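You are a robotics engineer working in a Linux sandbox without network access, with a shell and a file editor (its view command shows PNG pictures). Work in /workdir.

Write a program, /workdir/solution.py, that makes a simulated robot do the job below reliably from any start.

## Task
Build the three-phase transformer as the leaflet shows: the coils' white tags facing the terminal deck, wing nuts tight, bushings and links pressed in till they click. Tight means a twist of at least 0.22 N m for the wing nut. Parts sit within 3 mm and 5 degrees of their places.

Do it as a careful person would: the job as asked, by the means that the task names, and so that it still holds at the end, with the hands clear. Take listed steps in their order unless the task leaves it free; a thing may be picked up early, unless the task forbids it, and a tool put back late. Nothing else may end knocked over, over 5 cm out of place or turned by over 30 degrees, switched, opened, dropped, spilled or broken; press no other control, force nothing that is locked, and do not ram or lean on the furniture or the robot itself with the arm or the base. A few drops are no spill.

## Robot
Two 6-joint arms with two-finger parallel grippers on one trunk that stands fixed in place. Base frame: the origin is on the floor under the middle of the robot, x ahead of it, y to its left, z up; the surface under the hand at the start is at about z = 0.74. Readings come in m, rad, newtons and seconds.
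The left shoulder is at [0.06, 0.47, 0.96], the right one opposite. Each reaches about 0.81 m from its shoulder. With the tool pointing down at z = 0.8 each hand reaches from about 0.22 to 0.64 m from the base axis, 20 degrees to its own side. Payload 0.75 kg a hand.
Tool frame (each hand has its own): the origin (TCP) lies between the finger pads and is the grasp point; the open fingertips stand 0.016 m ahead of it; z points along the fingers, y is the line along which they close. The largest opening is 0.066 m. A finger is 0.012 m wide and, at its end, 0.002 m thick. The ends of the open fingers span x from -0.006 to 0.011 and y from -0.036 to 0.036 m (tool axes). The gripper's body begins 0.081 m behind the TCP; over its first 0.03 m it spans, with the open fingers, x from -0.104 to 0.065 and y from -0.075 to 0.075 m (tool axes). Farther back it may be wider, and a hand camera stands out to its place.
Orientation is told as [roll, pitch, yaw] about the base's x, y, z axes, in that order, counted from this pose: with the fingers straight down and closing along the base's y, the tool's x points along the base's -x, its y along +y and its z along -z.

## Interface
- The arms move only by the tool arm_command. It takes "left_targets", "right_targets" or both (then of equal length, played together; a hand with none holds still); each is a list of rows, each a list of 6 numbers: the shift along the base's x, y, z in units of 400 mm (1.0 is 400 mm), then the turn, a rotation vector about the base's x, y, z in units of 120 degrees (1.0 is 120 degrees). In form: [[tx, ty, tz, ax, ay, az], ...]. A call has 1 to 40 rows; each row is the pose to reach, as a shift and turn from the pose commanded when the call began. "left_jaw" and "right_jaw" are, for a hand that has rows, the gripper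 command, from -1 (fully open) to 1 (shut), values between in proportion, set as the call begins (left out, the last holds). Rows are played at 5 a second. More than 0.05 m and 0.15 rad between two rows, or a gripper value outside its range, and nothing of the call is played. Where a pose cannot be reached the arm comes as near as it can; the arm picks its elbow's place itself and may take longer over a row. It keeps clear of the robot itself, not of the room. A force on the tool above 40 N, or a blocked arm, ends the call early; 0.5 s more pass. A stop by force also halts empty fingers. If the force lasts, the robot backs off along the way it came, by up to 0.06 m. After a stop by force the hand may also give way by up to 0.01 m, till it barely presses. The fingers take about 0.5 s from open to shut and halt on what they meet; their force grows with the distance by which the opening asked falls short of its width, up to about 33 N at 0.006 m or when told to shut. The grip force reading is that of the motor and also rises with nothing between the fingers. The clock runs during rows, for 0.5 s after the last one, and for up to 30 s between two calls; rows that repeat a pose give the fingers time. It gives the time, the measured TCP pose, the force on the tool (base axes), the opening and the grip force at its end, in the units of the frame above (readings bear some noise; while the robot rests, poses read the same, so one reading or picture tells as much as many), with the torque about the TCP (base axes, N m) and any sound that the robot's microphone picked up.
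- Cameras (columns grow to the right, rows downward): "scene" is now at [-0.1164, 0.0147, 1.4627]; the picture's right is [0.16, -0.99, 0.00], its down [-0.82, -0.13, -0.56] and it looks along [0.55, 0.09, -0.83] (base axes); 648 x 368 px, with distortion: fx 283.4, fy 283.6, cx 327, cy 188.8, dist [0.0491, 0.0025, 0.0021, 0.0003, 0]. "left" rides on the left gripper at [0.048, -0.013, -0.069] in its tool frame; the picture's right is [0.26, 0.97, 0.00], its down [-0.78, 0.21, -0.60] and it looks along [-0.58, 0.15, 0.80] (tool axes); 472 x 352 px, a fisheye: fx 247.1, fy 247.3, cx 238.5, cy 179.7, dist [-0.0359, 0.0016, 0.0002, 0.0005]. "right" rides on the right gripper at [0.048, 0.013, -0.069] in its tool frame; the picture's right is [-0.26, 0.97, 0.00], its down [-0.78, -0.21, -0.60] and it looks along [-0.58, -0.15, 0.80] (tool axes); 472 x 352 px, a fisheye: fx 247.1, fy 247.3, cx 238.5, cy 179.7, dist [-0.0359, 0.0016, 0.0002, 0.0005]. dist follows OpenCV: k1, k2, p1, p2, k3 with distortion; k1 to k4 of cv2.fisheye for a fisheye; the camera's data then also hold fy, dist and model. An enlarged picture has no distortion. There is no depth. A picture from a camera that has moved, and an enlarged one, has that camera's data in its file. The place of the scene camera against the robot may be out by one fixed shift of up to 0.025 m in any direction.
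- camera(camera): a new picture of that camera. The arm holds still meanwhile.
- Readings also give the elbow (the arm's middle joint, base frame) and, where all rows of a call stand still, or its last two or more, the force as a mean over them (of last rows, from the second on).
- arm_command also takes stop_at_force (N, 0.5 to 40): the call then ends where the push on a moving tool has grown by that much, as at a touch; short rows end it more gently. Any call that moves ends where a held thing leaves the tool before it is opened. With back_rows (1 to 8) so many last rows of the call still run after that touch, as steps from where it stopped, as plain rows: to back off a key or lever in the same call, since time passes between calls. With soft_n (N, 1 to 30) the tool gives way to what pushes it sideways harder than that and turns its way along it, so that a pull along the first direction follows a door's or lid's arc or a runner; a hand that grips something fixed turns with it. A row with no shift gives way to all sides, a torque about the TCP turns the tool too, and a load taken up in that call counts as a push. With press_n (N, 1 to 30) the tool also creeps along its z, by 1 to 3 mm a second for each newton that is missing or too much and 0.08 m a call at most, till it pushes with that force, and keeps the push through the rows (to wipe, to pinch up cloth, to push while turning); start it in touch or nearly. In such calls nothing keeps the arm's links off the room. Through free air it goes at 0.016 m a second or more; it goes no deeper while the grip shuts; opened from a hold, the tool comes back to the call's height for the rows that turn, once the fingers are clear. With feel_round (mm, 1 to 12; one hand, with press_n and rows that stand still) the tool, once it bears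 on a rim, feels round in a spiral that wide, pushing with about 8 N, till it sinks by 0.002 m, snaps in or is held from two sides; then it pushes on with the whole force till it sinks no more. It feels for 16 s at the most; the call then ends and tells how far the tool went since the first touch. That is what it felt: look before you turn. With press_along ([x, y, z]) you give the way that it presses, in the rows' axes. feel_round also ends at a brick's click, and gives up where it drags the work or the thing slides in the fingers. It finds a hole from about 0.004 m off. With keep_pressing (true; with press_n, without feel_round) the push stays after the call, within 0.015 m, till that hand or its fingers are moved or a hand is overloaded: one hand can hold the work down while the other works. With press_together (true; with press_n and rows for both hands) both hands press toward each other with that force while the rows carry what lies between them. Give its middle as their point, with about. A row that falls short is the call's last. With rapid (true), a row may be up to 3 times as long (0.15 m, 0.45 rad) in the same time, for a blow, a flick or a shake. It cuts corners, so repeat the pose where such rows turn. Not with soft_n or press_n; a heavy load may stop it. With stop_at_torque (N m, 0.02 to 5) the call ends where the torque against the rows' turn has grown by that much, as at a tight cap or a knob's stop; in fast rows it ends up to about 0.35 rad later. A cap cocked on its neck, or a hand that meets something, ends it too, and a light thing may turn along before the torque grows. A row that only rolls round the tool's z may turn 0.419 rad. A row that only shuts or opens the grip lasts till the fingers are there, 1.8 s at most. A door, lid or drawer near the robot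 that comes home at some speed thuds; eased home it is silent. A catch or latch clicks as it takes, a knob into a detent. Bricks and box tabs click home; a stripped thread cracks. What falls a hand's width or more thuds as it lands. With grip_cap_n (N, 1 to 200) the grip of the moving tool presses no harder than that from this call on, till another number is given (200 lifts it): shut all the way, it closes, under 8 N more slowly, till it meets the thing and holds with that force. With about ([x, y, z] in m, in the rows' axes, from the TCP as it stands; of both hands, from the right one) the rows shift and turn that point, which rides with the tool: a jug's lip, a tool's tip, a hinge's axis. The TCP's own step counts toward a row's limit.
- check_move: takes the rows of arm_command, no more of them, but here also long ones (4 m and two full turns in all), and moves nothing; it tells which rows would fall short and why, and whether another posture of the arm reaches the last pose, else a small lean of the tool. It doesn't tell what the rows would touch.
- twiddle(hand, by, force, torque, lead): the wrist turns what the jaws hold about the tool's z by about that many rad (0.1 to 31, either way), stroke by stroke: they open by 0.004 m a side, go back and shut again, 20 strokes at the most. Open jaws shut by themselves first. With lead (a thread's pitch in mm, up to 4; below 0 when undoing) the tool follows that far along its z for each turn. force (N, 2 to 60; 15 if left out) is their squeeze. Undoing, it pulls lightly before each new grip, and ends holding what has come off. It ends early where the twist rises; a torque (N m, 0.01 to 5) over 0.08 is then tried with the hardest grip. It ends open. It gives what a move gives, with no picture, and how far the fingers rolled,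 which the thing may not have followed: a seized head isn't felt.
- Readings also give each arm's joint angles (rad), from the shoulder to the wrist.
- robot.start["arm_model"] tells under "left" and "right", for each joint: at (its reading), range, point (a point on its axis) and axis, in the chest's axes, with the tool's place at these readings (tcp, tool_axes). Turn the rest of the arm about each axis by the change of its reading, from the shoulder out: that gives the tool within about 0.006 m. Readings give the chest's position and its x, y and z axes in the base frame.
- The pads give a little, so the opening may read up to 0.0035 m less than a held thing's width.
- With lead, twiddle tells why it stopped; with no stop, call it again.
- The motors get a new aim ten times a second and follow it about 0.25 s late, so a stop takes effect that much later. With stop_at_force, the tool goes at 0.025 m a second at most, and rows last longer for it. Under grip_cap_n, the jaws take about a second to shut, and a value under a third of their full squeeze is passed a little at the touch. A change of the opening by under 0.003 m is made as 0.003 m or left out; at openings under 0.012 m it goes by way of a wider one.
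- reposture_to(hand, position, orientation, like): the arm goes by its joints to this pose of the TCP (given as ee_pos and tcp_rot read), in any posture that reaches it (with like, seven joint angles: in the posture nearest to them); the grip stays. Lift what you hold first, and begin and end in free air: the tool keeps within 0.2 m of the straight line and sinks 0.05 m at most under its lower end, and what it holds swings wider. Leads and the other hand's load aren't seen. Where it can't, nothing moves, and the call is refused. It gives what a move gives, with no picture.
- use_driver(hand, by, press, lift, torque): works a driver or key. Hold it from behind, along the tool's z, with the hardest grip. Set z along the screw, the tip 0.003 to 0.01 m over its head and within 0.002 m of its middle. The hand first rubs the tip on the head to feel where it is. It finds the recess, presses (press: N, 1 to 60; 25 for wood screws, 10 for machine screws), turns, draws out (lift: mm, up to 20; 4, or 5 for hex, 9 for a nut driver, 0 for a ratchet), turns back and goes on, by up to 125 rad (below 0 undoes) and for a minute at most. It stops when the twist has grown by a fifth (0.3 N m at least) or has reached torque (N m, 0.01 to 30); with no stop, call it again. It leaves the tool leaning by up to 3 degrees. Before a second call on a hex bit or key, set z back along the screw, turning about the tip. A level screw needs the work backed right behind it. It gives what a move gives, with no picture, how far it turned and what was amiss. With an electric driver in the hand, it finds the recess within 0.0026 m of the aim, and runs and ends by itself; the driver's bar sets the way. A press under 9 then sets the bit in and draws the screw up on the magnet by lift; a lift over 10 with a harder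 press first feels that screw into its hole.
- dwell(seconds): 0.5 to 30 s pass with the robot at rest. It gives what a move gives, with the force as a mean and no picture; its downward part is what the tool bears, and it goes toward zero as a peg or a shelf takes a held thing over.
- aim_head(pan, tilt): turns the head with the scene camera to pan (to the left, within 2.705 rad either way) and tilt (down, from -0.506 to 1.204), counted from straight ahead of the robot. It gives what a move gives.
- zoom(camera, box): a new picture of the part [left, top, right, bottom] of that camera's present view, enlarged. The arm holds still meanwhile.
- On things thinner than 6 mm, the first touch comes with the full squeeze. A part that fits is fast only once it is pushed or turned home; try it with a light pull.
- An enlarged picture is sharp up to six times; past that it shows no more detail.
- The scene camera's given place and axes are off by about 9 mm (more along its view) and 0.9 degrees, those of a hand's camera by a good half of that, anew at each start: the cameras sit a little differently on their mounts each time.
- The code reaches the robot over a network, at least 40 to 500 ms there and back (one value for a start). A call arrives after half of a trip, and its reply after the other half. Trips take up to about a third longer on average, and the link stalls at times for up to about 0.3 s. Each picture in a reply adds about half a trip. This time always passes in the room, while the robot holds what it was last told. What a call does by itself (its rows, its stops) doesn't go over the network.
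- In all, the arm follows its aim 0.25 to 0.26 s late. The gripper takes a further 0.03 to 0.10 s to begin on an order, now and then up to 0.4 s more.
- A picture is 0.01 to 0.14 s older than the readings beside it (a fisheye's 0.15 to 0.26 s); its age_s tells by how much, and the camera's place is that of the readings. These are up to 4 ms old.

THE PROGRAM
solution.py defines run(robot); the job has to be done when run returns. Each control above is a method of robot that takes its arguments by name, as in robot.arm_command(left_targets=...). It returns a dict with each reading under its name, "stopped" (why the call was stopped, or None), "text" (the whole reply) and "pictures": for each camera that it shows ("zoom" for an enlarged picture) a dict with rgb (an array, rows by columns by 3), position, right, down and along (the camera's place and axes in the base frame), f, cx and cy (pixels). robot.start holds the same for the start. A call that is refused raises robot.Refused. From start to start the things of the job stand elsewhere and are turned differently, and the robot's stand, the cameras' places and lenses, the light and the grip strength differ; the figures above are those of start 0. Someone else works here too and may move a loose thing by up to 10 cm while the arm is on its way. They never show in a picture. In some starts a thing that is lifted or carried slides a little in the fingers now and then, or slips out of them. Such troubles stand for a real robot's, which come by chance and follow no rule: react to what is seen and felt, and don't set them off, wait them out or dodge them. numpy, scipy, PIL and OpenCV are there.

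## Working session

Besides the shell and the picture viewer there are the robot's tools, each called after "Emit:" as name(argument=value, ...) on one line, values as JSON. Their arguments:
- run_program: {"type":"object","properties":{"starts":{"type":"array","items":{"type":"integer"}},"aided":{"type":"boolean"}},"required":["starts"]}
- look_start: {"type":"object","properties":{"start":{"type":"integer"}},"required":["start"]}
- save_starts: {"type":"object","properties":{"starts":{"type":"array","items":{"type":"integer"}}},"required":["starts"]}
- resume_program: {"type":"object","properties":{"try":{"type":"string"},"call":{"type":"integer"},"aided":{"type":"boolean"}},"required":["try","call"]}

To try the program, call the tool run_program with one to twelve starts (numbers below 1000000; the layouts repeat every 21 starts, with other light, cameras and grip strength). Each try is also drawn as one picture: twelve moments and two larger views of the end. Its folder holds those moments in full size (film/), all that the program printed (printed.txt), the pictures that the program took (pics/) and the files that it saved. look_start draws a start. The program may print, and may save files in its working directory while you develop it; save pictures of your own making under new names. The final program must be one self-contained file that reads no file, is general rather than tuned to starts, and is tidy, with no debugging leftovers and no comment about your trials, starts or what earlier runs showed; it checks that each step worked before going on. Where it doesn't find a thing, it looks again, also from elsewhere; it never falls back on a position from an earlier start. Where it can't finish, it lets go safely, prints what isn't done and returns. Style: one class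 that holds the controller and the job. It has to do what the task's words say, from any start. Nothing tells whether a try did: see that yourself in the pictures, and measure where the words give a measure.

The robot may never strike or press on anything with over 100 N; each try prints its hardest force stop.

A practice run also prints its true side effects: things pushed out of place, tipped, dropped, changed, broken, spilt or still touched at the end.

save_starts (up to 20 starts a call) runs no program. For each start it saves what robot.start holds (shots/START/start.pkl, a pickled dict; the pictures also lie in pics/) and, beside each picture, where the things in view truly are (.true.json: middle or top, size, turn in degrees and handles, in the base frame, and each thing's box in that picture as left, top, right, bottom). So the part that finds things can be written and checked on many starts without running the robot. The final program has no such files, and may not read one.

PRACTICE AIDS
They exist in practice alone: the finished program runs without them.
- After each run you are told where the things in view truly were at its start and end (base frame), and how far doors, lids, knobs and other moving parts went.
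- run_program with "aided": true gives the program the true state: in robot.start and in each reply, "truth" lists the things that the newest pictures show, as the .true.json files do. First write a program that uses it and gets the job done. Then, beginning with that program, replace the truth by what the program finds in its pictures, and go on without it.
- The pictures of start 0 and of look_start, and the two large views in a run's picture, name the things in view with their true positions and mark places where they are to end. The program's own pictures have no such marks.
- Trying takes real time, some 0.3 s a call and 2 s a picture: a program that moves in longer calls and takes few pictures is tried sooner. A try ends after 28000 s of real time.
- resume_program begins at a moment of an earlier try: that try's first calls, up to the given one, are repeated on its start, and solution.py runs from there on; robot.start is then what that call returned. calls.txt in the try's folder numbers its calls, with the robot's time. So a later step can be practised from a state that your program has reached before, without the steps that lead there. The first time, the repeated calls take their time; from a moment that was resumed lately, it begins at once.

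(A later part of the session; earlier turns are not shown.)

```bash
cd /workdir && cat src/planning.py src/survey.py src/consts.py
```

```text
    # ------------------------------------------------------------ planning

    def open_seats(self, kinds=KIT):
        return [place for place in self.seats if place.kind in kinds and not any(p.seat is place for p in self.parts)]

    def station(self, part, where, rise=LIFT, copies=None, release=None):
        """What every grip of each arm costs with the part at this pose and raised by so much; reach alone, as yet."""
        tools = where @ (KIT[part.kind].copies if copies is None else copies)[:, None] @ grips_of(part.kind).tools
        costs = np.array([awkwardness(hand, tools) + awkwardness(hand, pose(rise * Z) @ tools) for hand in SIDE]) / 2
        burdens = np.array([burden(arm, part.kind, tools) for arm in self.arms])
        costs += 0.3 * burdens if release or rise < HOVER else np.where(burdens < LIFTABLE, burdens, np.inf)
        costs = np.where(tools[..., 2, 2] < -0.2, costs + (release.cost if release else 0), np.inf)
        return SimpleNamespace(where=where, rise=rise, release=release, tools=tools, costs=costs, least=costs.min(1),
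                               checked=set())

    def seat_stations(self, part, place):
        return [self.station(part, pose(way.gap * Z) @ self.base @ way.where, place.rise + HOVER - way.gap, place.copies,
                             way) for way in place.releases]

    def threaded(self, part):
        """Whether the part is on its limb, stud or pin already, and turned about right."""
        if part.perch is None:
            return False
        error = inverse(self.base @ part.perch.where) @ part.where
        return error[2, 3] < part.perch.mouth - 0.002 and (part.kind not in COILS or error[0, 0] > 0.85)

    def lift_for(self, part):
        """How far the part has to rise before it can be moved on."""
        if part.perch is None:
            return LIFT
        return max((self.base @ part.perch.where - part.where)[2, 3] + part.perch.rise, 0) + HOVER

    def crowding(self, arm, things, tool, width, rise=LIFT):
        """The cost of how near the hand comes to things as it closes in, lets go or lifts there."""
        least = 0.007
        stops = [(tool @ pose(-back * Z), min(width + 0.008, WIDEST)) for back in (0, 0.02, STAND_OFF)]
        stops += [(pose(height * Z) @ tool, width) for height in np.linspace(0, rise, int(rise / 0.025) + 2)[1:]]
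        for stop, opening in stops:
            least, above = self.room(arm, solve_arm(arm.hand, stop), opening, things, least)
            if least < 0 or above < -0.0005 or np.isinf(awkwardness(arm.hand, stop, 0.05)):
                return np.inf
        return 2.5 * (1 - least / 0.007) ** 2

    def cheapest(self, part, ways):
        """The first move of the cheapest of these chains of stations, or None."""
        grips, things = grips_of(part.kind), self.things(part)
        extra = grips.costs + self.doubts[part.kind]
        while True:
            legs = [[a.least + b.least + extra for a, b in zip(way, way[1:])] for way in ways]
            totals = [sum(leg.min() + RELAY_COST for leg in way) for way in legs]
            ways = [way for way, total in zip(ways, totals) if total < np.inf]
            if not ways:
                return None
            legs = [leg for leg, total in zip(legs, totals) if total < np.inf]
            best = int(np.argmin([total for total in totals if total < np.inf]))
            chosen, settled = [], True
            for i, leg in enumerate(legs[best]):
                side, grip = np.unravel_index(np.argmin(leg), leg.shape)
                for place in ways[best][i:i + 2]:
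                    copy = np.argmin(place.costs[side, :, grip])
                    arm, tool, width = self.arms[side], place.tools[copy, grip], grips.widths[grip]
                    chosen.append((arm, tool, grip))
                    if (side, copy, grip) not in place.checked:
                        place.checked.add((side, copy, grip))
                        place.costs[side, copy, grip] += self.crowding(arm, things, tool, width, place.rise)
                        place.least[side, grip], settled = place.costs[side, :, grip].min(), False
            if settled:
                (arm, take, grip), end = chosen[0], ways[best][1]
                return SimpleNamespace(cost=min(totals), part=part, arm=arm, take=take, put=chosen[1][1], grip=grip,
                                       width=grips.widths[grip], aside=0.0, end=end.where, release=end.release, stroke=None)

    def table_room(self, part, ends, things):
        """How far the part would lie from these things and from the table's edge, at each of many poses."""
        free = self.top.copy()
        for body, where in things:
            cv2.fillConvexPoly(free, cv2.convexHull(cells_of(apply(where, body.corners))[:, ::-1]), 0)
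        cells = cells_of(skin_of(part.kind, 0.012) @ np.swapaxes(ends[..., :3, :3], -1, -2) + ends[..., None, :3, 3])
        return cv2.distanceTransform(free, cv2.DIST_L2, 3)[cells[..., 0], cells[..., 1]].min(-1) * CELL

    def landings(self, part, lie, yaws, effort=lambda ends: 0.0):
        """Some poses, unlike each other, in which the part has room to lie this way on the table, and their costs."""
        grid = np.array(list(product(np.arange(0.28, 0.57, 0.02), np.arange(-0.56, 0.57, 0.02), yaws)))
        centred = pose(-apply(lie, SHAPES[part.kind].middle) * [1, 1, 0]) @ grounded(part.kind, lie)
        ends = pose(grid * [1, 1, 0], spin(2, grid[:, 2])) @ centred
        room = self.table_room(part, ends, self.things(part) + self.reserved)
        costs = 25 * np.maximum(0.07 - room, 0) + np.abs(grid[:, :2] - (0.4, 0)).sum(1) + effort(ends)
        costs[(room < 0.012) | (np.linalg.norm(grid[:, :2] - middle_of(part)[:2], axis=1) < 0.04)] = np.inf
        found = []
        while len(found) < min(6 * len(yaws), 72) and costs.min() < np.inf:
            best = np.argmin(costs)
            found.append((costs[best], ends[best]))
            apart = grid - grid[best]
            costs[(np.linalg.norm(apart[:, :2], axis=1) < 0.1) & (np.abs(wrap(apart[:, 2])) < 0.4)] = np.inf
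        return found

    def plan(self, part, place):
        """How to bring the part to its seat or, by way of the table, nearer to it; None if there is no way."""
        start = self.station(part, part.where, 0.001 if self.threaded(part) else self.lift_for(part))
        goals = self.seat_stations(part, place)
        direct = self.cheapest(part, [(start, goal) for goal in goals])
        if self.threaded(part) or direct and direct.cost < 2 * RELAY_COST:
            return direct
        relays, upended = [], part.kind in COILS and part.where[2, 2] < -0.5
        for up in [-X] if upended else KIT[part.kind].ups:
            if upended or up[2] > 0.9 or ((part.where @ KIT[part.kind].copies)[:, 2, :3] @ up).max() > 0.9:
                yaws = np.arange(0, 2 * np.pi / (len(KIT[part.kind].copies) if up[2] > 0.9 else 1) - 0.01, np.pi / 6)
                relays += [self.station(part, end) for _, end in self.landings(part, resting(part.kind, up, Z, 0.0), yaws)]
        if upended:
            return self.cheapest(part, list(product([start], relays)))
        return self.cheapest(part, [(start, goal) for goal in goals] + list(product([start], relays, goals)))

    def rough_offers(self, arm, part, by_wall):
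        """Many tool poses of any slant that pinch the part, or a hollow part's wall: cost, pose and width of each."""
        top, count, tools = apply(part.where, SHAPES[part.kind].corners)[:, 2].max(), 40000, np.zeros((0, 4, 4))
        for _ in range(25):
            yaw, roll, tilt = self.random.uniform((-np.pi, -0.6, -1.3), (np.pi, 0.6, 1.3), (count, 3)).T
            axes = spin(2, yaw) @ spin(0, roll) @ spin(1, tilt) @ DOWN
            pads = middle_of(part) + self.random.uniform(-0.012, 0.012, (count, 3))
            pads += axes[:, :, 1] * self.random.choice((-1, 1), (count, 1)) * by_wall * WALLS.get(part.kind, 0)
            pads[:, 2] = self.random.uniform(max(top - 0.02, TABLE + 0.003), top, count)
            drawn = pose(pads - axes @ (0.0025, 0, 0.01), axes)
            tools = np.concatenate([tools, drawn[np.isfinite(awkwardness(arm.hand, drawn))]])
            if len(tools) > 6000:
                break
        offers = []
        for batch in np.split(tools, np.arange(500, len(tools), 500)):
            batch, widths, costs = rough_pinches(batch, part, 0.014 if by_wall else 1)
            costs += (awkwardness(arm.hand, batch) + awkwardness(arm.hand, pose(LIFT * Z) @ batch)) / 2 + by_wall
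            loads = burden(arm, part.kind, batch)
            costs += np.where(loads < (1 if part.kind == "yoke" else 2.5), 0.5 * loads, np.inf)
            offers += [offer for offer in zip(costs, batch, widths) if offer[0] < np.inf]
        return sorted(offers, key=lambda offer: offer[0])

    def rough_grip(self, part, things):
        """The best grip that can take the part from among these things, or None; closing may drag the part aside."""
        best, itself = SimpleNamespace(cost=np.inf), [(SHAPES[part.kind], part.where)]
        for by_wall, arm in product((False, True)[:1 + (part.kind in WALLS)], self.arms):
            offers = self.rough_offers(arm, part, by_wall) if best.cost > 3 * by_wall else []
            for (cost, tool, width), aside in product(offers, ASIDES):
                cost, tool, span = cost + 60 * abs(aside), tool @ pose(aside * Y), width + 2 * abs(aside)
                if cost >= best.cost or span > 0.0595:
                    continue
                touch = -min(self.room(arm, solve_arm(arm.hand, tool), min(span + 0.008, WIDEST), itself, 0.001))
                if touch < (0.0035 if by_wall else 0.0005):
                    cost += 500 * max(touch, 0) + self.crowding(arm, things, tool, span)
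                    if cost < best.cost:
                        best = SimpleNamespace(cost=cost, part=part, arm=arm, take=tool, grip=None, width=width,
                                               aside=aside, release=None, stroke=None)
        return best if best.cost < np.inf else None

    def choose_spot(self, move, lie):
        """Complete a move that ends on the table, with the part lying this way; None if there is no room.

        Where the shoulder cannot raise the part, the move is left to the other joints.
        """
        part, arm, things = move.part, move.arm, self.things(move.part)
        hold = inverse(part.where) @ move.take @ pose(-move.aside * Y)
        shoulder = solve_arm(arm.hand, move.take)[1] if burden(arm, part.kind, move.take) >= 1 else -np.inf

        def effort(ends):
            puts = ends @ hold
            costs = (awkwardness(arm.hand, puts) + awkwardness(arm.hand, pose(LIFT * Z) @ puts)) / 2
            return np.where(solve_arm(arm.hand, puts)[:, 1] > shoulder, costs + burden(arm, part.kind, puts), np.inf)

        goals = np.min([goal.least for goal in self.seat_stations(part, self.open_seats([part.kind])[0])], 0)
        offers, least = [], np.inf
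        for cost, end in self.landings(part, lie, np.arange(24) * np.pi / 12, effort):
            onward = self.station(part, end).least
            offers.append((cost + min((onward + goals).min(), 2 * RELAY_COST + onward.min(), 4 * RELAY_COST), end))
        for cost, end in sorted(offers, key=lambda offer: offer[0]):
            if cost < least:
                cost += self.crowding(arm, things, pose(0.001 * Z) @ end @ hold, move.width)
                if cost < least:
                    least, move.end, move.put = cost, end, end @ hold
        return move if least < np.inf else None

    def pressing_offers(self, arm, part):
        """Many tool poses that set both fingertips on the part's flat top: cost, pose and opening of each."""
        body, middle, count = SHAPES[part.kind], middle_of(part), 60000
        corners = apply(part.where, body.corners)
        spots = self.random.uniform(corners.min(0), corners.max(0), (count, 3))
        spots[:, 2] = corners[:, 2].max()
        yaw, tilt, openings = self.random.uniform((-np.pi, -1.2, 0.004), (np.pi, 1.2, 0.045), (count, 3)).T
        axes = aimed(yaw, tilt)
        edges = np.where(tilt[:, None] > 0, (0.0075, 0, 0.016), (-0.0025, 0, 0.016))
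        tools = pose(spots + 0.002 * Z - np.einsum("nij,nj->ni", axes, edges), axes)
        costs = awkwardness(arm.hand, tools) + 40 * np.linalg.norm((spots - middle)[:, :2], axis=1) - 15 * openings
        costs += 8 * np.maximum(np.abs(tilt) - 0.7, 0) + 2
        good, margin = np.nonzero(np.isfinite(costs))[0], 0.007 if part.kind == "yoke" else 0.003
        for side, probe in product((-0.5, 0.5), (X, -X, Y, -Y)):
            tips = spots[good] + side * openings[good, None] * axes[good, :, 1] + margin * probe - 0.0015 * Z
            good = good[hidden(middle + 5 * Z, tips, body, part.where, 0.0)]
        return zip(costs[good], tools[good], openings[good])

    @staticmethod
    def hooking_offers(arm, part):
        """Tool poses that put the fingertips into an upright coil: cost, pose and opening of each."""
        if part.kind not in COILS + ("inner",) or abs(part.where[2, 2]) < 0.9:
            return []
        hooks, turns = hooks_of(part.kind), np.arange(72) * np.pi / 36
        tools = pose(middle_of(part) - SHAPES[part.kind].middle[2] * Z, spin(2, turns))[:, None] @ hooks.tools
        costs = awkwardness(arm.hand, tools) + hooks.costs
        return zip(costs.ravel(), tools.reshape(-1, 4, 4), np.tile(hooks.widths, len(turns)))

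    @staticmethod
    def towing_offers(arm, part):
        """Tool poses that grip the yoke anywhere along its length: cost, pose and width of each."""
        if part.kind != "yoke" or abs(part.where[2, 2]) < 0.9:
            return []
        grips, along = grips_of("yoke"), np.arange(-6, 7) * 0.012
        tools = (resting("yoke", Z, middle_of(part), heading_of(part.where))
                 @ pose(np.outer(along, X))[:, None] @ grips.tools)
        costs = awkwardness(arm.hand, tools) + 12 * np.abs(along)[:, None] + 3 * np.maximum(0.6 + tools[..., 2, 2], 0)
        return zip(costs.ravel(), tools.reshape(-1, 4, 4), np.tile(grips.widths, len(along)))

    def remoteness(self, part, things):
        """For shifts of the part on a centimetre grid: how much sliding is then left before it lies handy."""
        shifts = np.stack(np.meshgrid(SLIDE_GRID, SLIDE_GRID, [0.0], indexing="ij"), -1)[:, :, 0]
        fixed, room = (self.table_room(part, pose(shifts) @ part.where, these) for these in (things, self.things(part)))
        reach = np.min([np.linalg.norm((middle_of(part) + shifts - SHOULDER[hand])[..., :2], axis=-1) for hand in SIDE], 0)
        toll = np.where(fixed > 0, np.where(room > 0.004, 0.01, 0.025), 1.0)
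        left = 6 * np.maximum(reach - (0.47 if part.kind == "yoke" else 0.55), 0) + 4 * np.maximum(0.03 - room, 0) + toll
        for _ in SLIDE_GRID:
            left = np.minimum(left, cv2.erode(left, cv2.getStructuringElement(cv2.MORPH_CROSS, (3, 3))) + toll)
        return left

    def plan_slide(self, part, things):
        """The best way to slide the part between these things toward a handier place, or None."""
        strokes = spin(2, np.arange(24) * np.pi / 12)[:, None, :, 0] * np.arange(16)[:, None] * 0.01
        room = self.table_room(part, pose(strokes) @ part.where, things)
        cells = ((strokes[..., :2] - SLIDE_GRID[0]) / 0.01).round().astype(int)
        left = self.remoteness(part, self.standing(part))[cells[..., 0], cells[..., 1]]
        moves, itself = [], [(SHAPES[part.kind], part.where)]
        for way, source in (("tow", self.towing_offers), ("hook", self.hooking_offers), ("press", self.pressing_offers)):
            offers = sorted(((*offer, arm) for arm in self.arms for offer in source(arm, part) if offer[0] < np.inf),
                            key=lambda offer: offer[0])
            enough = len(moves) + 12
            for cost, tool, opening, arm in offers[:600]:
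                wide = opening + 0.008 * (way == "tow")
                cost += self.crowding(arm, things, tool, max(wide - 0.008, 0))
                if np.isinf(cost) or self.room(arm, solve_arm(arm.hand, tool), wide, itself, 0.001)[0] < 0:
                    continue
                fine = (room >= min(room[0, 0], 0.006)) & np.isfinite(awkwardness(arm.hand, pose(strokes) @ tool))
                fine[:, 9:] &= way != "press"
                while True:
                    gains = (left[0, 0] - left) * np.logical_and.accumulate(fine, 1)
                    heading, last = np.unravel_index(np.argmax(gains), gains.shape)
                    clear = [self.room(arm, q, wide, things, 0.002)[0] > 0
                             for q in solve_arm(arm.hand, pose(strokes[heading, 1:last + 1]) @ tool)]
                    if all(clear):
                        break
                    fine[heading, 1 + clear.index(False)] = False
                moves.append(SimpleNamespace(cost=cost + 3.5 - 12 * gains.max(), gain=gains.max(), part=part, arm=arm,
                                             take=tool, grip=None, width=opening, release=None, way=way,
                                             stroke=strokes[heading, last]))
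                if len(moves) == enough:
                    break
        return min((move for move in moves if move.gain > 0.015), key=lambda move: move.cost, default=None)

    def standing(self, part):
        """The things that are not to be moved out of this part's way."""
        movable = [p.where for p in self.loose() if p.kind != "rest" and p.perch is None]
        return [thing for thing in self.things(part) if not any(thing[1] is where for where in movable)]

    def free_up(self, part, things):
        """The best move that lifts or slides the part from among these things to a roomier place, or None."""
        lift = self.rough_grip(part, things)
        lies = [part.where]
        if part.kind == "yoke" and abs(part.where[2, 2]) < 0.7:
            lies = [part.where @ pose(rotation=spin(0, angle)) for angle in (0.9, -0.9)]
        lift = lift and next(filter(None, (self.choose_spot(lift, lie) for lie in lies)), None)
        heavy = lift and abs(part.where[2, 2]) > 0.9 and (part.kind == "yoke" or burden(lift.arm, part.kind, lift.take) > LIFTABLE)
        if part.perch or lift and lift.cost < 3 and not heavy:
            return lift
        slid = self.plan_slide(part, things)
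        return slid if slid and (not lift or slid.cost < lift.cost or heavy) else lift

    def plan_shift(self, part, depth=2):
        """A move that takes the part to a roomy place, or else one that clears a part out of its way; or None."""
        move = self.free_up(part, self.things(part))
        wanted = None if move or depth == 0 else self.free_up(part, self.standing(part))
        if not wanted:
            return move
        shifts = [pose()] if wanted.stroke is None else pose(np.linspace(0, wanted.stroke, 12))
        others = [p for p in self.loose() if p is not part and p.kind != "rest" and p.perch is None]
        for shift, other in product(shifts, others):
            thing = [(SHAPES[other.kind], other.where)]
            if (np.isinf(self.crowding(wanted.arm, thing, shift @ wanted.take, wanted.width))
                    or wanted.stroke is not None and self.table_room(part, shift @ part.where, thing) < 0.008):
                self.reserved = [(SHAPES[part.kind], ahead @ part.where) for ahead in shifts]
                move, self.reserved = self.plan_shift(other, depth - 1), []
                return move
        return None

    def level_parts(self):
        for part in self.loose():
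            part.where = part.where if part.perch else settled(part.kind, part.where)

    def next_move(self, place):
        """The best move toward filling this seat, or None."""
        self.level_parts()
        parts = [part for part in self.loose() if part.perch is place] or self.loose(place.kind)
        moves = [move for move in (self.plan(part, place) for part in parts) if move]
        moves = moves or [move for move in (self.plan_shift(part) for part in parts if not self.threaded(part)) if move]
        return min(moves, key=lambda move: move.cost, default=None)

    def hemmed_in(self, part):
        """Whether the parts that go onto the base before this one would make it hard to take."""
        order = [place.kind for place in self.seats]
        coming = [(SHAPES[place.kind], self.base @ place.where) for place in self.seats[:order.index(part.kind)]]
        if np.linalg.norm(middle_of(part) - self.base[:3, 3]) > 0.2:
            return False
        later = self.rough_grip(part, self.fixtures + [(BASE, self.base)] + coming)
        return later is None or later.cost > 3
    # ------------------------------------------------------------ surveying the table

    def find_base(self):
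        """Look for the base from the head, in several directions if need be."""
        for pan in (0.0, 0.25, -0.25):
            self.call("aim_head", pan=pan, tilt=0.9)
            self.lenses = dict(self.lenses, scene=self.call("camera", camera="scene")["pictures"]["scene"])
            view = self.scene_view(np.array(list(product((0.36, 0.8), pan + np.array([-0.38, 0.38]), (TABLE, 0.85)))))
            eye, fits = view.where[:3, 3], []
            tries = [slide(view, BASE, pose((x, pan + y, TABLE)), 0.035)
                     for x, y in product(np.arange(0.44, 0.75, 0.06), np.arange(-0.27, 0.28, 0.06))]
            for where, _ in sorted(tries, key=lambda entry: -entry[1])[:5]:
                where = pose(eye + (where[:3, 3] - eye) * (TABLE - eye[2]) / (where[2, 3] - eye[2]))
                fits.append(refine([view], BASE, where, where, belief((30, 30, 1), (0.5, 0.5, 15)), (), (6, 5, 4, 3, 3)))
            best = max(fits, key=lambda fit: fit.support)
            if best.score > 0.55 and best.support > 150:
                self.base = pose((*best.where[:2, 3], TABLE), spin(2, turn_of(best.where)[2]))
                return True
        return False

    def calibrate(self):
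        """Learn where the base stands and how far the arms' and the cameras' readings are out."""
        if not (all(self.park(arm) for arm in self.arms) and self.find_base()):
            return False
        self.fixtures = [PLATFORM, (LEAFLET, self.base), (CLUTTER, pose())]
        for arm in self.arms:
            if not any(self.calibrate_lens(arm, opening) > least for opening, least in ((0.04, 0.8), (0.026, 0.8), (0.04, 0.6))):
                return False
        for arm in self.arms:
            if not (any(self.calibrate_arm(arm) for _ in range(3)) and self.park(arm)):
                return False
        self.fixtures = [PLATFORM, (LEAFLET, self.base)]
        view, where = self.scene_view(apply(self.base, BASE.corners * 1.4)), self.base
        for radius in (0.05, 0.012):
            where = slide(view, BASE, where, radius)[0]
        found = refine([view], BASE, where, where, belief(20, 0.9), (), (10, 8, 6, 4, 3, 3))
        self.scene_fix = self.base @ inverse(found.where)
        return found.score > 0.5

    def loose(self, kind=None):
        held = [arm.held for arm in self.arms]
        return [p for p in self.parts if p.seat is None and kind in (None, p.kind) and not any(p is h for h in held)]

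    def missing(self, kind):
        return KIT[kind].count - sum(part.kind == kind for part in self.parts)

    def forget(self, part):
        self.parts = [p for p in self.parts if p is not part]

    def gather(self, views):
        """Add the parts that these views show and that are not known yet."""
        for usual, kind in product((True, False), KIT):
            if self.missing(kind):
                others = self.blockers() + [(*fixture, 0.0) for fixture in self.fixtures if fixture[0] is not CLUTTER]
                false = [part for part in self.phantoms if part.kind == kind]
                for fit in seek(views, kind, self.missing(kind) + len(false), self.top, others,
                                KIT[kind].ups[:1] if usual else KIT[kind].ups):
                    disproved = sum(np.linalg.norm(middle_of(fit) - middle_of(part)) < 0.012
                                    and abs(fit.where[:3, 2] @ part.where[:3, 2]) > 0.9 for part in false)
                    if self.missing(kind) and disproved < 2 and fit.merit > 0.6 * usual:
                        self.parts.append(SimpleNamespace(kind=kind, where=fit.where, perch=None, seat=None))

    def survey(self):
        """Look over the whole table from the head and bring the list of loose parts up to date."""
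        for arm in self.arms:
            self.park(arm)
        views = [self.scene_view(np.array(list(product(xs, (y - 0.22, y + 0.22), (TABLE, TABLE + 0.06)))))
                 for xs in ((0.18, 0.52), (0.46, 0.82)) for y in (-0.51, -0.17, 0.17, 0.51)]
        if self.top is None:
            self.top = table_top(views)
        for part in self.loose():
            body, others, middle = SHAPES[part.kind], self.blockers(part), middle_of(part)
            view = max(views, key=lambda v: (v.size / 2 - np.abs(project(v, middle)[0] - v.size / 2)).min())
            found = refine([view], body, part.where, part.where, belief(3, 3), others, (6, 4, 3, 3))
            if found.score < 0.45 and found.count > 0.4 * len(outline(view, body, part.where).index):
                self.forget(part)
        self.gather(views)

    def search(self, kinds):
        """Look from the hands, behind the base first, till no part of these kinds is missing."""
        points = [apply(self.base, (0.075, y, 0)) for y in (-0.07, 0.07)]
        points += [np.array([x, y, TABLE]) for y in (-0.17, -0.44, 0.17, 0.44) for x in (0.62, 0.36)]
        known, self.fixtures = self.fixtures, self.fixtures + [(CLUTTER, pose())]
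        for point in points:
            if not any(map(self.missing, kinds)):
                break
            arm, other = sorted(self.arms, key=lambda arm: SIDE[arm.hand] * point[1])
            self.park(other)
            self.set_jaws(arm, WIDEST)
            postures = self.outlooks(arm, point, (-0.6, 0.7))
            slants = [unit((chain(arm.hand, q)[0] @ arm.lens)[:3, 3] - point)[2] for q in postures]
            if slants and self.travel(arm, postures[np.argmax(slants)], 0.025):
                self.gather([self.hand_view(arm, point + CUBE * (0.14, 0.15, 0))])
        self.fixtures = known

ROW_UNITS = np.array([0.4] * 3 + [np.radians(120)] * 3)
WEIGHTS = {"yoke": 6.3, "inner": 2.0, "green": 2.7, "yellow": 2.7, "red": 2.7}
SHOULDER_STRENGTH, LIFTABLE = 12.2, 0.75
TIGHT = 0.45
STAND_OFF, LIFT, HOVER = 0.045, 0.035, 0.012
PARKED = {hand: solve_arm(hand, pose((0.22, -side * 0.55, 1.12), DOWN)) for hand, side in SIDE.items()}
RELAY_COST = 2.5
ASIDES = (0.0, 0.012, -0.012, 0.024, -0.024)
SLIDE_GRID = np.arange(-32, 33) * 0.01
CUBE = np.array(list(product((-1, 1), repeat=3)))
COILS = ("green", "yellow", "red")
WALLS = {"ring": 0.0208, "inner": 0.0165, **dict.fromkeys(COILS, 0.0248)}
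TURNED = COILS + ("ring", "inner", "bushing")
HALF_TURN = [pose(), pose(rotation=spin(2, np.pi))]
UPENDED = pose(0.056 * Z, spin(0, np.pi))
ROUND = [pose(rotation=spin(2, angle)) for angle in np.arange(24) * np.pi / 12]


def kind_of(count, paint, ups, copies):
    """How many the kit holds, the paint to seek, the ways it can lie (its own direction that is up), its symmetry."""
    return SimpleNamespace(count=count, paint=PAINTS.index(paint), ups=ups, copies=np.array(copies))


KIT = {**{paint: kind_of(1, paint, [Z, Y, -Z], [pose()]) for paint in COILS},
       "inner": kind_of(3, "copper", [Z, Y], ROUND), "ring": kind_of(3, "tan", [Z], ROUND),
       "rest": kind_of(1, "tan", [Z], HALF_TURN), "link": kind_of(2, "blue", [Y, X, -Z], HALF_TURN),
       "bushing": kind_of(3, "white", [Y, Z], ROUND), "nut": kind_of(2, "brass", [Y, Z], HALF_TURN),
       "yoke": kind_of(1, "grey", [Z, Y], HALF_TURN)}


def burden(arm, kind, tools):
    """What it costs to lift this kind of part with the tool at these poses; from 1 on the shoulder may be too weak."""
    moments = strain(solve_arm(arm.hand, tools), WEIGHTS.get(kind, 0.0))
    return np.maximum(moments - arm.strength + 1.2, 0) * (kind in WEIGHTS)


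def require(condition, trouble):
    if not condition:
        raise RuntimeError(trouble)
```

```bash
cd /workdir/tools && cat ins.py | head -60; python ins.py link 031 2>&1 | cut -c1-220 | head -70
```

```text
"""ins.py kind runs: insertion attempts"""
import sys,glob,re
kind=sys.argv[1]
for run in sorted(sum((glob.glob(f'../runs/{r}*') for r in sys.argv[2:]),[])):
    cur=None
    try: S=open(run+'/say.txt').read().split('\n')
    except: continue
    for l in S:
        x=l.split('] ',1)[-1].strip(); num=lambda t:[float(a) for a in re.findall(r'-?\d+\.?\d*',t)]
        if x.startswith('MOVE') or x.startswith('INSPECT') or x.startswith('TROUBLE'):
            if cur: print(cur,x[:7]+(' ok' if ' True' in x else ' BAD') if x.startswith('INSP') else x[:50])
            cur=None
            if x.startswith('MOVE '+kind) and ' seat ' in x: cur=run[8:].replace('_start','/')+' '+l.split()[0][1:]+' '+x.split()[2][0]+' '+re.findall(r'h-?\d+t\d+F?',x)[1]
        elif cur:
            if x.startswith('load'): n=num(x); cur+=f' L{n[0]:.2f}({n[6]:.0f})' if 'True' in x else ' L!'
            elif x.startswith('seat'): cur+=f' {l.split()[1]} S{num(x)[0]:.2f}'
            elif x.startswith('glide'): g=num(x)
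            elif x.startswith('press from'): cur+=f' [{g[0]},{g[1]}] {num(x)[0]}'
            elif x.startswith('push'): p=num(x)
            elif 'snap' in x: cur+=' SNAP'
            elif 'pop' in x: cur+=' POP'
            elif x.startswith('press'): cur+=f'>{p[0]:.0f}N>{num(x)[0]}'
031/25 501 r h-0t55 TROUBLE look round link
031/25 505 r h-0t45 L0.67(1) L0.58(1) v169 S0.80 [-0.7,1.0] 7.8>6N>7.8 L0.53(0) v171 S0.79 [0.0,0.1] 7.4>6N>7.9 L0.56(0) v173 S0.81 [-0.9,4.7] 7.7>6N>7.8 L0.53(2) v175 S0.78 [0.9,2.2] 7.7>6N>7.7 L0.59(-8) v177 S0.79 [2.4
031/25 633 r h-0t55F L0.77(-0) L0.71(1) v201 S0.82 [0.5,2.1] 6.3>6N>6.0 L0.71(0) v203 S0.83 [0.4,2.1] 5.9>6N>6.2 L0.68(-0) v205 S0.83 [0.6,-0.2] 5.0 SNAP>16N>-2.1 INSPECT ok
031/25 700 r h-0t55 L0.80(-1) L0.61(-0) v216 S0.68 [1.3,-0.0] 4.4 SNAP>13N>0.6 INSPECT ok
031/27 1196 r h0t55F L0.58(-0) L0.64(1) v227 S0.85 [1.8,2.9] 6.9>6N>6.5 L0.63(0) v229 S0.87 [1.4,-1.6] 5.2 SNAP>19N>-1.0 INSPECT ok
031/27 1233 r h0t65 L0.76(0) L0.61(0) v235 S0.57 [0.5,-0.2] 4.3 SNAP>13N>0.8 INSPECT ok
031/7 1077 r h-1t55F L0.66(-1) L0.65(-0) v219 S0.83 [0.0,0.0] 6.9>6N>6.9 L0.66(0) v221 S0.84 [0.2,1.3] 7.1>6N>7.0 L0.65(0) v223 S0.86 [1.7,-0.9] 5.0 SNAP>13N>-0.8 INSPECT ok
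031/7 1125 r h-1t75 L0.70(3) L0.57(0) v229 S0.44 [1.3,0.1] 5.1 SNAP>19N>-0.5 INSPECT ok
031/9 1100 l h0t55F L0.50(-0) L0.67(2) v263 S0.84 [1.4,0.2] 4.6 SNAP>13N>-2.4 INSPECT ok
031/9 1129 r h0t55 L0.76(-1) L0.54(0) v269 S0.65 [1.0,0.3] 5.6>3N>4.3 [1.0,0.3] 4.3 SNAP>16N>0.3 INSPECT ok
```

```bash
cd /workdir && cat src/models.py | cut -c1-200
```

```text
# ---------------------------------------------------------------- the kit and the gripper

TABLE = 0.74
PITCH = 68.0
LIMB_FOOT, LIMB_TOP, STUD_TOP = 34.0, 112.0, 142.5
DECK, PIN_X, PIN_TOP, SOCKET_X, SOCKET_TOP = 22.0, -64.2, 35.2, -98.2, 31.5


def base_shape():
    pieces = [box((-119, 35), (-119, 119), (0, 12.4), "grey", seen=False),
              box((-114.8, -44.4), (-97.5, 97.5), (12.4, DECK), "brown", step=4),
              box((-12.7, 12.7), (-82, 82), (12, LIMB_FOOT - 1), "grey", seen=False)]
    for s in (-1, 1):
        pieces += [box(sorted((s * 12.5, s * 21.4)), (-97.7, 97.7), (12.4, LIMB_FOOT), "maroon", step=4),
                   rod(3, (LIMB_TOP, STUD_TOP), "steel", (0, s * PITCH), 0.8, 2)]
        pieces += [box((x - 6, x + 6), (s * 109 - 6, s * 109 + 6), (12, 16.5), "grey", seen=False) for x in (25, -109)]
        pieces += [rod(10.85, (DECK, SOCKET_TOP), "blue", (SOCKET_X, s * y), 1.5, 2.5) for y in (22, 46.1)]
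    for y, paint in ((PITCH, "yellow"), (0, "green"), (-PITCH, "red")):
        pieces += [rod(12.75, (LIMB_FOOT - 1, LIMB_TOP), "grey", (0, y), 1.5),
                   rod(2.5, (DECK, PIN_TOP), "brass", (PIN_X, y), 1.2, 2),
                   box((-104.9, -90.8), (y - 8, y + 8), (DECK, DECK + 0.3), paint, step=2.5)]
    return shape(*pieces)


def tube(bore, radius, height, paint, lead, bands=()):
    wall = [(radius - 0.7, 0), (radius, 0.7), (radius, height - 0.7), (radius - 0.7, height)]
    stripes = [(radius, z, p) for low, high in bands for z, p in ((low, "copper"), (high, paint))]
    mouth = [(bore, lead), (bore + lead, 0)]
    before, after = mouth + wall[:2], wall[2:] + [(bore + lead, height), (bore, height - lead)] + mouth
    return lathe([(r, z, paint) for r, z in before] + stripes + [(r, z, paint) for r, z in after],
                 solids=[(bore, wall)], step=2.5)


def outer_coil(paint):
    return shape(tube(20.5, 29, 56, paint, 2, [(4, 13.8), (42.2, 52)]),
                 box((22.4, 30.1), (-7.1, 7.1), (11.8, 56.4), "white", step=1.2))


def nut_shape():
    boss = [(7.2, 0), (8, 0.8), (8, 11.4), (7.2, 12.2)]
    wing = [(5, 1.6), (14, 5), (18, 11), (18, 19), (15, 22), (10, 21), (5, 9.9)]
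    return shape(lathe([(r, z, "brass") for r, z in [(0, 0)] + boss + [(0, 12.2)]], solids=[(0, boss)], step=1.2),
                 *[hull([(s * x, y, z) for x, z in wing for y in (-2, 2)], "brass", step=1.2) for s in (-1, 1)])


def bushing_shape():
    foot = [(10.7, 0), (11.7, 1), (11.7, 13), (10.7, 14)]
    sheds = [[(8, z - 2), (12.8, z - 0.3), (12.8, z + 0.3), (8, z + 3)] for z in (16, 25.7, 35.6)]
    profile = [(r, z, "brass") for r, z in [(0, 0)] + foot[:3]]
    profile += [(r, z, "white") for r, z in foot[3:] + sum(sheds, [])[1:] + [(8, 42.8)]]
    profile += [(r, z, "brass") for r, z in [(5.9, 42.8), (5.9, 46.9), (2.9, 46.9), (2.9, 53), (0, 53)]]
    stretches = [foot, [(8, 14), (8, 42.8)], [(5.9, 42.8), (5.9, 46.9)], [(2.9, 46.9), (2.9, 53)]] + sheds
    return shape(lathe(profile, solids=[(0, s) for s in stretches], step=1.5))


def link_shape():
    pin = [(1.1, -8.0), (1.9, -6.4), (1.9, 0)]
    return shape(box((-18, 18), (-7.1, 7.1), (0, 26.2), "blue", 1.0, step=2),
                 *[lathe([(r, z, "brass") for r, z in [(0, -8.3)] + pin], (x, 0), 0.8, [(0, pin)]) for x in (-12, 12)])


def yoke_shape():
    return shape(box((-81, 81), (-12, 12), (0, 21), "grey", sharp=True),
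                 *[box((x - 6.5, x + 6.5), (-6.5, 6.5), (20.9, 21.1), "white", step=2) for x in (-PITCH, PITCH)])


def rest_shape():
    return shape(box((-52, 52), (-23, 23), (0, 4.5), "tan"),
                 *[box((x - 9, x + 9), (-14, 14), (4.5, 22), "tan", step=6) for x in (-27, 27)])


def finger_pieces(opening):
    tip = [(-2.5, 0, 16), (7.5, 0, 16), (-2.5, 1.67, 16), (7.5, 1.67, 16)]
    waist = [(-15.2, 3.44, -20), (17.5, 3.44, -20), (-15.2, 18, -20), (14.4, 18, -20)]
    root = [(x, y, z) for x, z in ((-26, -50), (24, -40), (-26, -81), (22, -81)) for y in (7, 31)]
    pieces = []
    for s in (-1, 1):
        end, rest = (np.array(c) * [1, s, 1] + [0, s * opening / MM / 2, 0] for c in (tip + waist, waist + root))
        pieces += [hull(end, "dark", step=1.5), hull(rest, "dark", seen=False)]
        pieces[-2].edges = pieces[-2].edges[pieces[-2].edges[:, 2] > -0.019]
    return pieces


def palm_pieces(hand):
    side = SIDE[hand]
    blocks = [((-20, 26), (-75, 75), (-111, -81)), ((-22, 26), (-18, 18), (-150, -111)),
              ((-104, -58), (-22, 22), (-128, -84)), ((-60, -20), (-14, 14), (-140, -108)),
              ((26, 50), (side * 8 - 7, side * 8 + 7), (-98, -80)), ((45, 65), (side * 15 - 9, side * 15 + 9), (-90, -70)),
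              ((-24, 24), (-30, 30), (-220, -150))]
    return [box(*b, "dark", seen=False) for b in blocks]


@cache
def fingers_shape(millimetres):
    return shape(*finger_pieces(millimetres * MM))


@cache
def gripper_skin(hand, millimetres):
    """Points on the gripper at that opening, and the room that each should keep from other things."""
    pieces = finger_pieces(millimetres * MM)
    groups = [(pieces[::2], 0.003, 0.001), (pieces[1::2], 0.007, 0.003), (palm_pieces(hand), 0.011, 0.005)]
    points = [skin([s for p in group for s in p.solids], spacing) for group, spacing, _ in groups]
    return np.vstack(points), np.concatenate([np.full(len(p), g[2]) for p, g in zip(points, groups)])


BASE = base_shape()
SHAPES = {"ring": shape(tube(13.55, 28, 11, "tan", 0.9)),
          "inner": shape(tube(13.4, 19.5, 64, "white", 2.3, [(4.5, 59.5)])),
          "yellow": outer_coil("yellow"), "green": outer_coil("green"), "red": outer_coil("red"),
          "yoke": yoke_shape(), "nut": nut_shape(), "bushing": bushing_shape(), "link": link_shape(),
          "rest": rest_shape()}
PLATFORM = (shape(box((-300, 170), (-700, 700), (700, 840), "dark", seen=False)), pose())
LEAFLET = shape(hull([(x, y, z) for x, z in ((125, 0), (255, 280), (320, 280), (320, 0)) for y in (-220, 220)], "white",
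                     seen=False))
CLUTTER = shape(box((150, 800), (-700, 700), (700, 810), "dark", seen=False))
```

```bash
cd /workdir/tools && python ins.py link 023 025 026 027 031 2>&1 | sed -e 's/L0\.[0-9]*//g; s/v[0-9]* S0\.[0-9]*//g' | cut -c1-420 | head -50; grep -n "glide\|def \|say" dev.py | head -80
```

```text
023/0 823 r h-0t45F (0) (1)  [0.1,1.0] 6.0>6N>5.2 [0.1,1.0] 5.2 SNAP>22N>-1.4 INSPECT ok
023/0 858 r h-0t75 (1) (3)  [1.7,-0.2] 5.5>3N>4.8 [1.7,-0.2] 4.8 SNAP>19N>-0.7 INSPECT ok
023/2 638 l h0t45F (-0) (-0)  [0.2,-0.3] 4.7 SNAP>19N>-1.8 INSPECT ok
023/2 684 l h0t45F (1) (0)  [0.3,-0.1] 4.6 SNAP>19N>-1.7 INSPECT ok
023/4 516 r h-0t45F (24) (-18)  [1.8,-0.2] 6.0>3N>1.5 [1.8,-0.2] 1.5 SNAP>19N>-1.2 INSPECT ok
023/4 565 r h-0t45F (2) (-0)  [-0.2,1.0] 5.6>6N>5.5 (0)  [-0.9,2.5] 6.2>6N>6.2 (-0)  [-0.1,2.6] 5.9>6N>5.7 (0)  [-0.1,1.4] 6.1>6N>5.7 (-0)  [-0.5,1.4] 5.7>6N>5.7 (-0)  [0.2,-0.9] 3.4 SNAP>22N>-1.9 INSPECT ok
023/8 510 l h-0t45F (2) (1)  [-0.3,0.2] 1.9 SNAP>10N>-3.4 INSPECT ok
025/0 872 r h-0t45F (1) (3)  [1.8,-0.1] 5.0 SNAP>19N>-0.9 INSPECT ok
025/0 900 r h-0t75 (1) (2)  [1.8,-0.1] 5.8>3N>4.8 [1.8,-0.1] 4.8 SNAP>16N>-0.2 INSPECT ok
025/2 1030 l h-0t45F (0) (-1)  [-0.3,0.2] 4.1 SNAP>16N>-3.2 INSPECT ok
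025/2 1076 l h-0t55F (0) (0)  [0.1,0.9] 5.2 SNAP>19N>-2.2 INSPECT ok
025/4 1431 r h-0t45F (23) (-21)  [0.3,-1.6] -0.5 SNAP>16N>-2.8 INSPECT ok
025/4 1474 r h-0t45F (2) (2)  [1.6,-2.0] 3.8 SNAP>19N>-1.5 INSPECT ok
025/8 832 l h-0t45F (2) (0)  [-0.7,0.3] 3.3 SNAP>16N>-3.3 INSPECT ok
026/0 1152 r h-0t35F (3) (10)  [0.0,0.8] 6.5>6N>6.6 (0)  [0.5,0.9] 6.2>6N>6.1 (0)  [0.9,-0.6] 6.0>6N>6.0 (0)  [1.4,-0.4] 6.0>6N>6.0 (-14)  [-0.9,0.1] 5.3>28N>4.5 INSPECT BAD
026/0 1227 r h-0t75 (0) (4)  [2.0,0.2] 5.7>3N>4.8 [2.0,0.2] 4.8 SNAP>25N>-2.8 INSPECT ok
026/0 1277 r h-0t45F (22) (-9)  [-0.3,1.2] 4.4>28N>2.5 INSPECT BAD
026/1 1042 r h-1t75 (-0) (4)  [-0.8,-0.1] 5.8>6N>5.7 L! TROUBLE link: the part does not sit right in the f
026/1 1083 r h-1t55F (-0) (2)  [0.1,0.0] 4.1 SNAP>13N>-1.6 INSPECT ok
026/1 1126 r h-1t45F (1) (1)  [-0.8,-0.7] 3.5 SNAP>16N>-2.7 INSPECT ok
026/3 897 r h0t45F (-0) (1)  [1.0,1.7] 7.8>6N>7.7 (-0)  [0.6,1.1] 7.5>6N>8.1 (-0)  [1.8,-0.6] 6.3>6N>5.5 (-0)  [1.3,1.9] 6.9>6N>7.2 (0)  [0.8,-0.1] 7.4>6N>7.2 (0)  [2.6,-0.5] 5.7>3N>4.0 [2.6,-0.5] 4.0 SNAP>13N>-0.8 INSPECT ok
026/3 974 r h0t75 (2) (1)  [1.1,-0.7] 3.8>25N>-1.4 INSPECT BAD
026/3 1032 r h0t45F (1) (-0)  [0.7,0.0] 5.7>6N>5.1 (0)  [1.6,-0.9] 5.5>6N>5.2 [1.6,-0.9] 5.2 SNAP>19N>-1.7 INSPECT ok
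026/8 1193 l h-0t45F (2) (0)  [-0.4,0.3] 3.5 SNAP>13N>-3.0 INSPECT ok
026/8 1238 r h-0t45F (20) (-21)  [-1.5,0.1] 2.6 SNAP>13N>-3.0 INSPECT ok
027/0 1180 r h-0t55 (0) (-0)  [0.6,-1.5] 6.0>6N>4.4 (-1)  [-0.1,0.5] 6.0>6N>6.2 (-0)  [-0.9,0.2] 6.1>6N>6.3 (0)  [0.4,0.9] 6.2>6N>6.3 (-1)  [1.5,0.4] 6.2>6N>6.3 (1)  [0.5,-0.1] 4.6>25N>3.1 (6)  [0.1,1.7] 6.6>6N>6.5 (-3)  [2.2,0.3] 5.4>3N>3.4 [2.2,0.3] 3.4 SNAP>19N>-2.0 INSPECT ok
027/0 1289 r h-0t75 (1) (0)  [1.6,-0.4] 5.6>3N>4.6 [1.6,-0.4] 4.6 SNAP>22N>-2.1 INSPECT ok
027/3 1167 r h0t55F (-0) (0)  [1.5,-0.9] 6.7>6N>5.7 (1)  [0.9,-0.4] 7.5>6N>7.5 (-0)  [0.7,2.1] 7.9>6N>8.0 (-0)  [1.1,0.5] 7.8>6N>7.6 (0)  [0.7,0.9] 7.7>6N>7.9 (0)  [1.4,2.3] 8.3>6N>8.4 (-0)  [0.1,2.3] 8.1>6N>8.0 (-0)  [0.6,0.1] 8.5>6N>8.3 (0)  [1.4,-0.3] 7.8>6N>6.4 TROUBLE link: the part does not go in
027/3 1288 r h0t45 (0) (0)  [1.3,-1.1] 4.3 SNAP>16N>-1.3 INSPECT ok
027/3 1316 r h0t75 (-1) (3)  [1.0,-0.6] 5.1 SNAP>16N>-0.5 INSPECT ok
027/5 1063 r h1t55F (0) (3)  [0.8,0.2] 2.6 SNAP>16N>-0.8 INSPECT ok
027/5 1092 r h1t75 (0) (0)  [1.9,-0.0] 6.1>6N>6.0 (3)  [0.5,-0.5] 6.8>6N>5.3 (-0)  [-0.2,0.5] 6.9>6N>5.4 (-0)  [0.1,-0.8] 6.6>6N>6.7 (-1)  [2.1,-0.4] 6.8>3N>2.6 [2.1,-0.4] 2.6 SNAP>10N>0.8 INSPECT ok
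027/6 1250 l h0t55F (-0) (0)  [2.0,1.3] 3.3 SNAP>16N>-1.5 INSPECT ok
027/6 1281 r h0t75 (0) (3)  [1.2,-0.1] 5.6>6N>4.6 [1.2,-0.1] 4.6 SNAP>19N>-1.1 INSPECT ok
031/25 501 r h-0t55 TROUBLE look round link
031/25 505 r h-0t45 (1) (1)  [-0.7,1.0] 7.8>6N>7.8 (0)  [0.0,0.1] 7.4>6N>7.9 (0)  [-0.9,4.7] 7.7>6N>7.8 (2)  [0.9,2.2] 7.7>6N>7.7 (-8)  [2.4,0.8] 6.6>6N>6.4 (0)  [0.2,-1.6] 6.4>6N>6.2 (0)  [1.2,0.3] 6.0>6N>5.7 (0)  [0.9,-0.2] 6.2>6N>6.6 (0)  [1.6,-0.4] 6.1>6N>-0.2 TROUBLE link: the part does not go in
031/25 633 r h-0t55F (-0) (1)  [0.5,2.1] 6.3>6N>6.0 (0)  [0.4,2.1] 5.9>6N>6.2 (-0)  [0.6,-0.2] 5.0 SNAP>16N>-2.1 INSPECT ok
031/25 700 r h-0t55 (-1) (-0)  [1.3,-0.0] 4.4 SNAP>13N>0.6 INSPECT ok
031/27 1196 r h0t55F (-0) (1)  [1.8,2.9] 6.9>6N>6.5 (0)  [1.4,-1.6] 5.2 SNAP>19N>-1.0 INSPECT ok
031/27 1233 r h0t65 (0) (0)  [0.5,-0.2] 4.3 SNAP>13N>0.8 INSPECT ok
031/7 1077 r h-1t55F (-1) (-0)  [0.0,0.0] 6.9>6N>6.9 (0)  [0.2,1.3] 7.1>6N>7.0 (0)  [1.7,-0.9] 5.0 SNAP>13N>-0.8 INSPECT ok
031/7 1125 r h-1t75 (3) (0)  [1.3,0.1] 5.1 SNAP>19N>-0.5 INSPECT ok
031/9 1100 l h0t55F (-0) (2)  [1.4,0.2] 4.6 SNAP>13N>-2.4 INSPECT ok
031/9 1129 r h0t55 (-1) (0)  [1.0,0.3] 5.6>3N>4.3 [1.0,0.3] 4.3 SNAP>16N>0.3 INSPECT ok
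11:def refine(views, body, *a, **k):
20:    def __init__(s, robot):
21:        s.out = open('say.txt', 'w'); s.n = 0; s.log = []; s.views = []; s.last = robot.start; s.t0 = time.time()
25:    def call(s, name, **k):
30:        if extra or r.get('stopped'): s.say('   robot:', name, extra, r.get('stopped') or '')
34:    def say(s, *a): print(f"[{s.n} v{len(s.views) - 1} {s.last['time']:.0f}s]", *a, flush=True, file=s.out)
36:    def glide(s, arm, goal, *a, **k):
37:        ok = super().glide(arm, goal, *a, **k); m = offset(s.tool(arm), goal, goal[:3, 3]) * 1000
38:        s.say('     glide', ok, 'err', m[:3].round(1), m[3:].round(), 'F', arm.force.round(), 'w', round(arm.opening * 1000, 1)); return ok
40:    def travel(s, *a, **k):
42:        if not ok: s.say('  travel failed')
45:    def sight_part(s, arm, part, *a):
47:        s.say('   part', part.kind, f'{r.score:.2f}/{r.count}', (m[:3] * 1000).round(1), np.degrees(m[3:]).round(1)); return r
49:    def sight_load(s, arm, *a):
51:        s.say('   load', ok, round(max(f[2] for f in s.views[-1]['fits']), 2), len(s.views[-1]['fits']), (m[:3] * 1000).round(1), np.degrees(m[3:]).round(1)); return ok
53:    def sight_seat(s, arm, place):
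55:        s.say('   seat', f'{f[2]:.2f}/{f[3]:.0f}', (m[:3] * 1000).round(1), np.degrees(m[3:]).round(1)); return b
57:    def press(s, arm, goal, forces, *a, **k):
58:        s.say('    press from', round(s.height(arm, goal) * 1000, 1)); s.ref = goal
59:        w = super().press(arm, goal, forces, *a, **k); s.say('    press', w, 'to', round(s.height(arm, goal) * 1000, 1)); return w
61:    def follow(s, arm, path, press=0.0, **k):
64:            m = offset(s.tool(arm), s.ref, s.ref[:3, 3]) * 1000; s.say('       push', press, m[:3].round(1), m[3:].round(), 'F', arm.force.round(), 'w', round(arm.opening * 1000, 1))
67:    def lower(s, arm):
68:        s.say('TROUBLE lower'); super().lower(arm)
70:    def put_away(s, arm):
71:        s.say('  put away, strength', round(arm.strength, 1)); super().put_away(arm)
73:    def carry_out(s, m, place=None):
76:            s.say('MOVE', m.part.kind, m.arm.hand, 'slide', m.way, f'{m.cost:.1f}', (middle_of(m.part) * 1000).round(), desc(m.take), (m.stroke * 1000).round(), f'w{m.width*1000:.0f} gain {m.gain:.2f}'); s.ref = m.take
78:        s.say('MOVE', m.part.kind, m.arm.hand, 'rough' if m.grip is None else f'seat d{m.release.gap*1000:.0f} L{m.release.lean}' if m.release else 'relay', f'{m.cost:.1f}', (middle_of(m.part) * 1000).round(), desc(m.take), desc(m.put), (m.end[:3, 3] * 1000).round(), f'w{m.width*1000:.0f} a{m.aside*1000:.0f} M{strain(solve_arm(m.arm.hand, m.take), WEIGHTS.get(m.part.kind, 0)):.1f}/{m.arm.strength:.1f}')
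81:    def set_jaws(s, arm, opening):
83:        if opening == 0: s.say('     shut w', round(arm.opening * 1000, 1), 'g', s.last[arm.hand + '_gripper_force'], 'T', arm.torque)
85:    def best_stroke(s, *a):
86:        s.checkpoint('nut on'); r = super().best_stroke(*a); s.say('   sweep', r[0].hand, round(np.degrees(r[1][0] - r[1][-1])), [desc(r[2][i]) for i in (0, len(r[2]) // 2, -1)]); return r
88:    def sight_nut(s, arm, nut):
89:        ok = super().sight_nut(arm, nut); s.say('    nut', ok, round(max(f[2] for f in s.views[-1]['fits']), 2), 'yaw', round(np.degrees(np.arctan2(nut.where[1, 0], nut.where[0, 0]))) % 180, 'z', round((nut.where[2, 3] - 0.873) * 1000, 1), s.true_of('nut', middle_of(nut))); return ok
91:    def stroke(s, arm, tools, pivot, low):
93:        s.say('    stroke', len(tools) * 6 - 6, 'tight', r, 'twists', np.array(list(dict.fromkeys(np.round(s.twists, 2)))), 'calls', s.n - n, 'dz', round(s.height(arm, tools[0]) * 1000, 1)); return r
95:    def twist(s, *a):
98:    def true_of(s, kind, near):
102:    def inspect(s, place, part=None):
105:        s.say('INSPECT', place.kind, ok, round(max(f[2] for f in s.views[-1]['fits']), 2), (m[:3] * 1000).round(1), np.degrees(m[3:]).round(1), s.true_of(place.kind, apply(home, SHAPES[place.kind].middle))); return ok
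107:    def look_round(s, arm, part):
108:        s.say('TROUBLE look round', part.kind); super().look_round(arm, part)
110:    def survey(s):
111:        super().survey(); s.say('SURVEY missing', [k for k in KIT if s.missing(k)])
113:    def search(s, kinds):
115:        if len(s.views) > n: s.say('SEARCH', len(s.views) - n, 'missing', [k for k in KIT if s.missing(k)])
117:    def recover(s, place):
121:    def fill(s, place):
126:            s.say('GAVE UP', place.kind, e)
129:    def peek(s, point, r=0.06): return s.scene_view(np.asarray(point) + r * CUBE)
131:    def keep(s, view, camera):
138:    def scene_view(s, *a, **k): return s.keep(super().scene_view(*a, **k), 'scene')
140:    def hand_view(s, arm, *a, **k): return s.keep(super().hand_view(arm, *a, **k), arm.hand)
142:    def checkpoint(s, label=''):
144:        pickle.dump(state, open(f'ckpt_{s.n}.pkl', 'wb')); label and s.say('checkpoint', label)
146:    def restore(s, path):
150:    def finish(s):
151:        pickle.dump(s.log, open('log.pkl', 'wb')); pickle.dump(s.views, open('views.pkl', 'wb')); s.say('real', round(time.time() - s.t0))
154:def run(robot):
159:    def print(*a, **k):
160:        if 'file' not in k: job.say('TROUBLE', *a)
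165:        import traceback; job.say('CRASH', traceback.format_exc()[-700:]); raise
170:def desc(T): return f'h{np.degrees(np.arctan2(T[1,2],T[0,2])):.0f}t{np.degrees(np.arccos(-T[2,2])):.0f}'+('F' if T[2,0]>0 else '')
```

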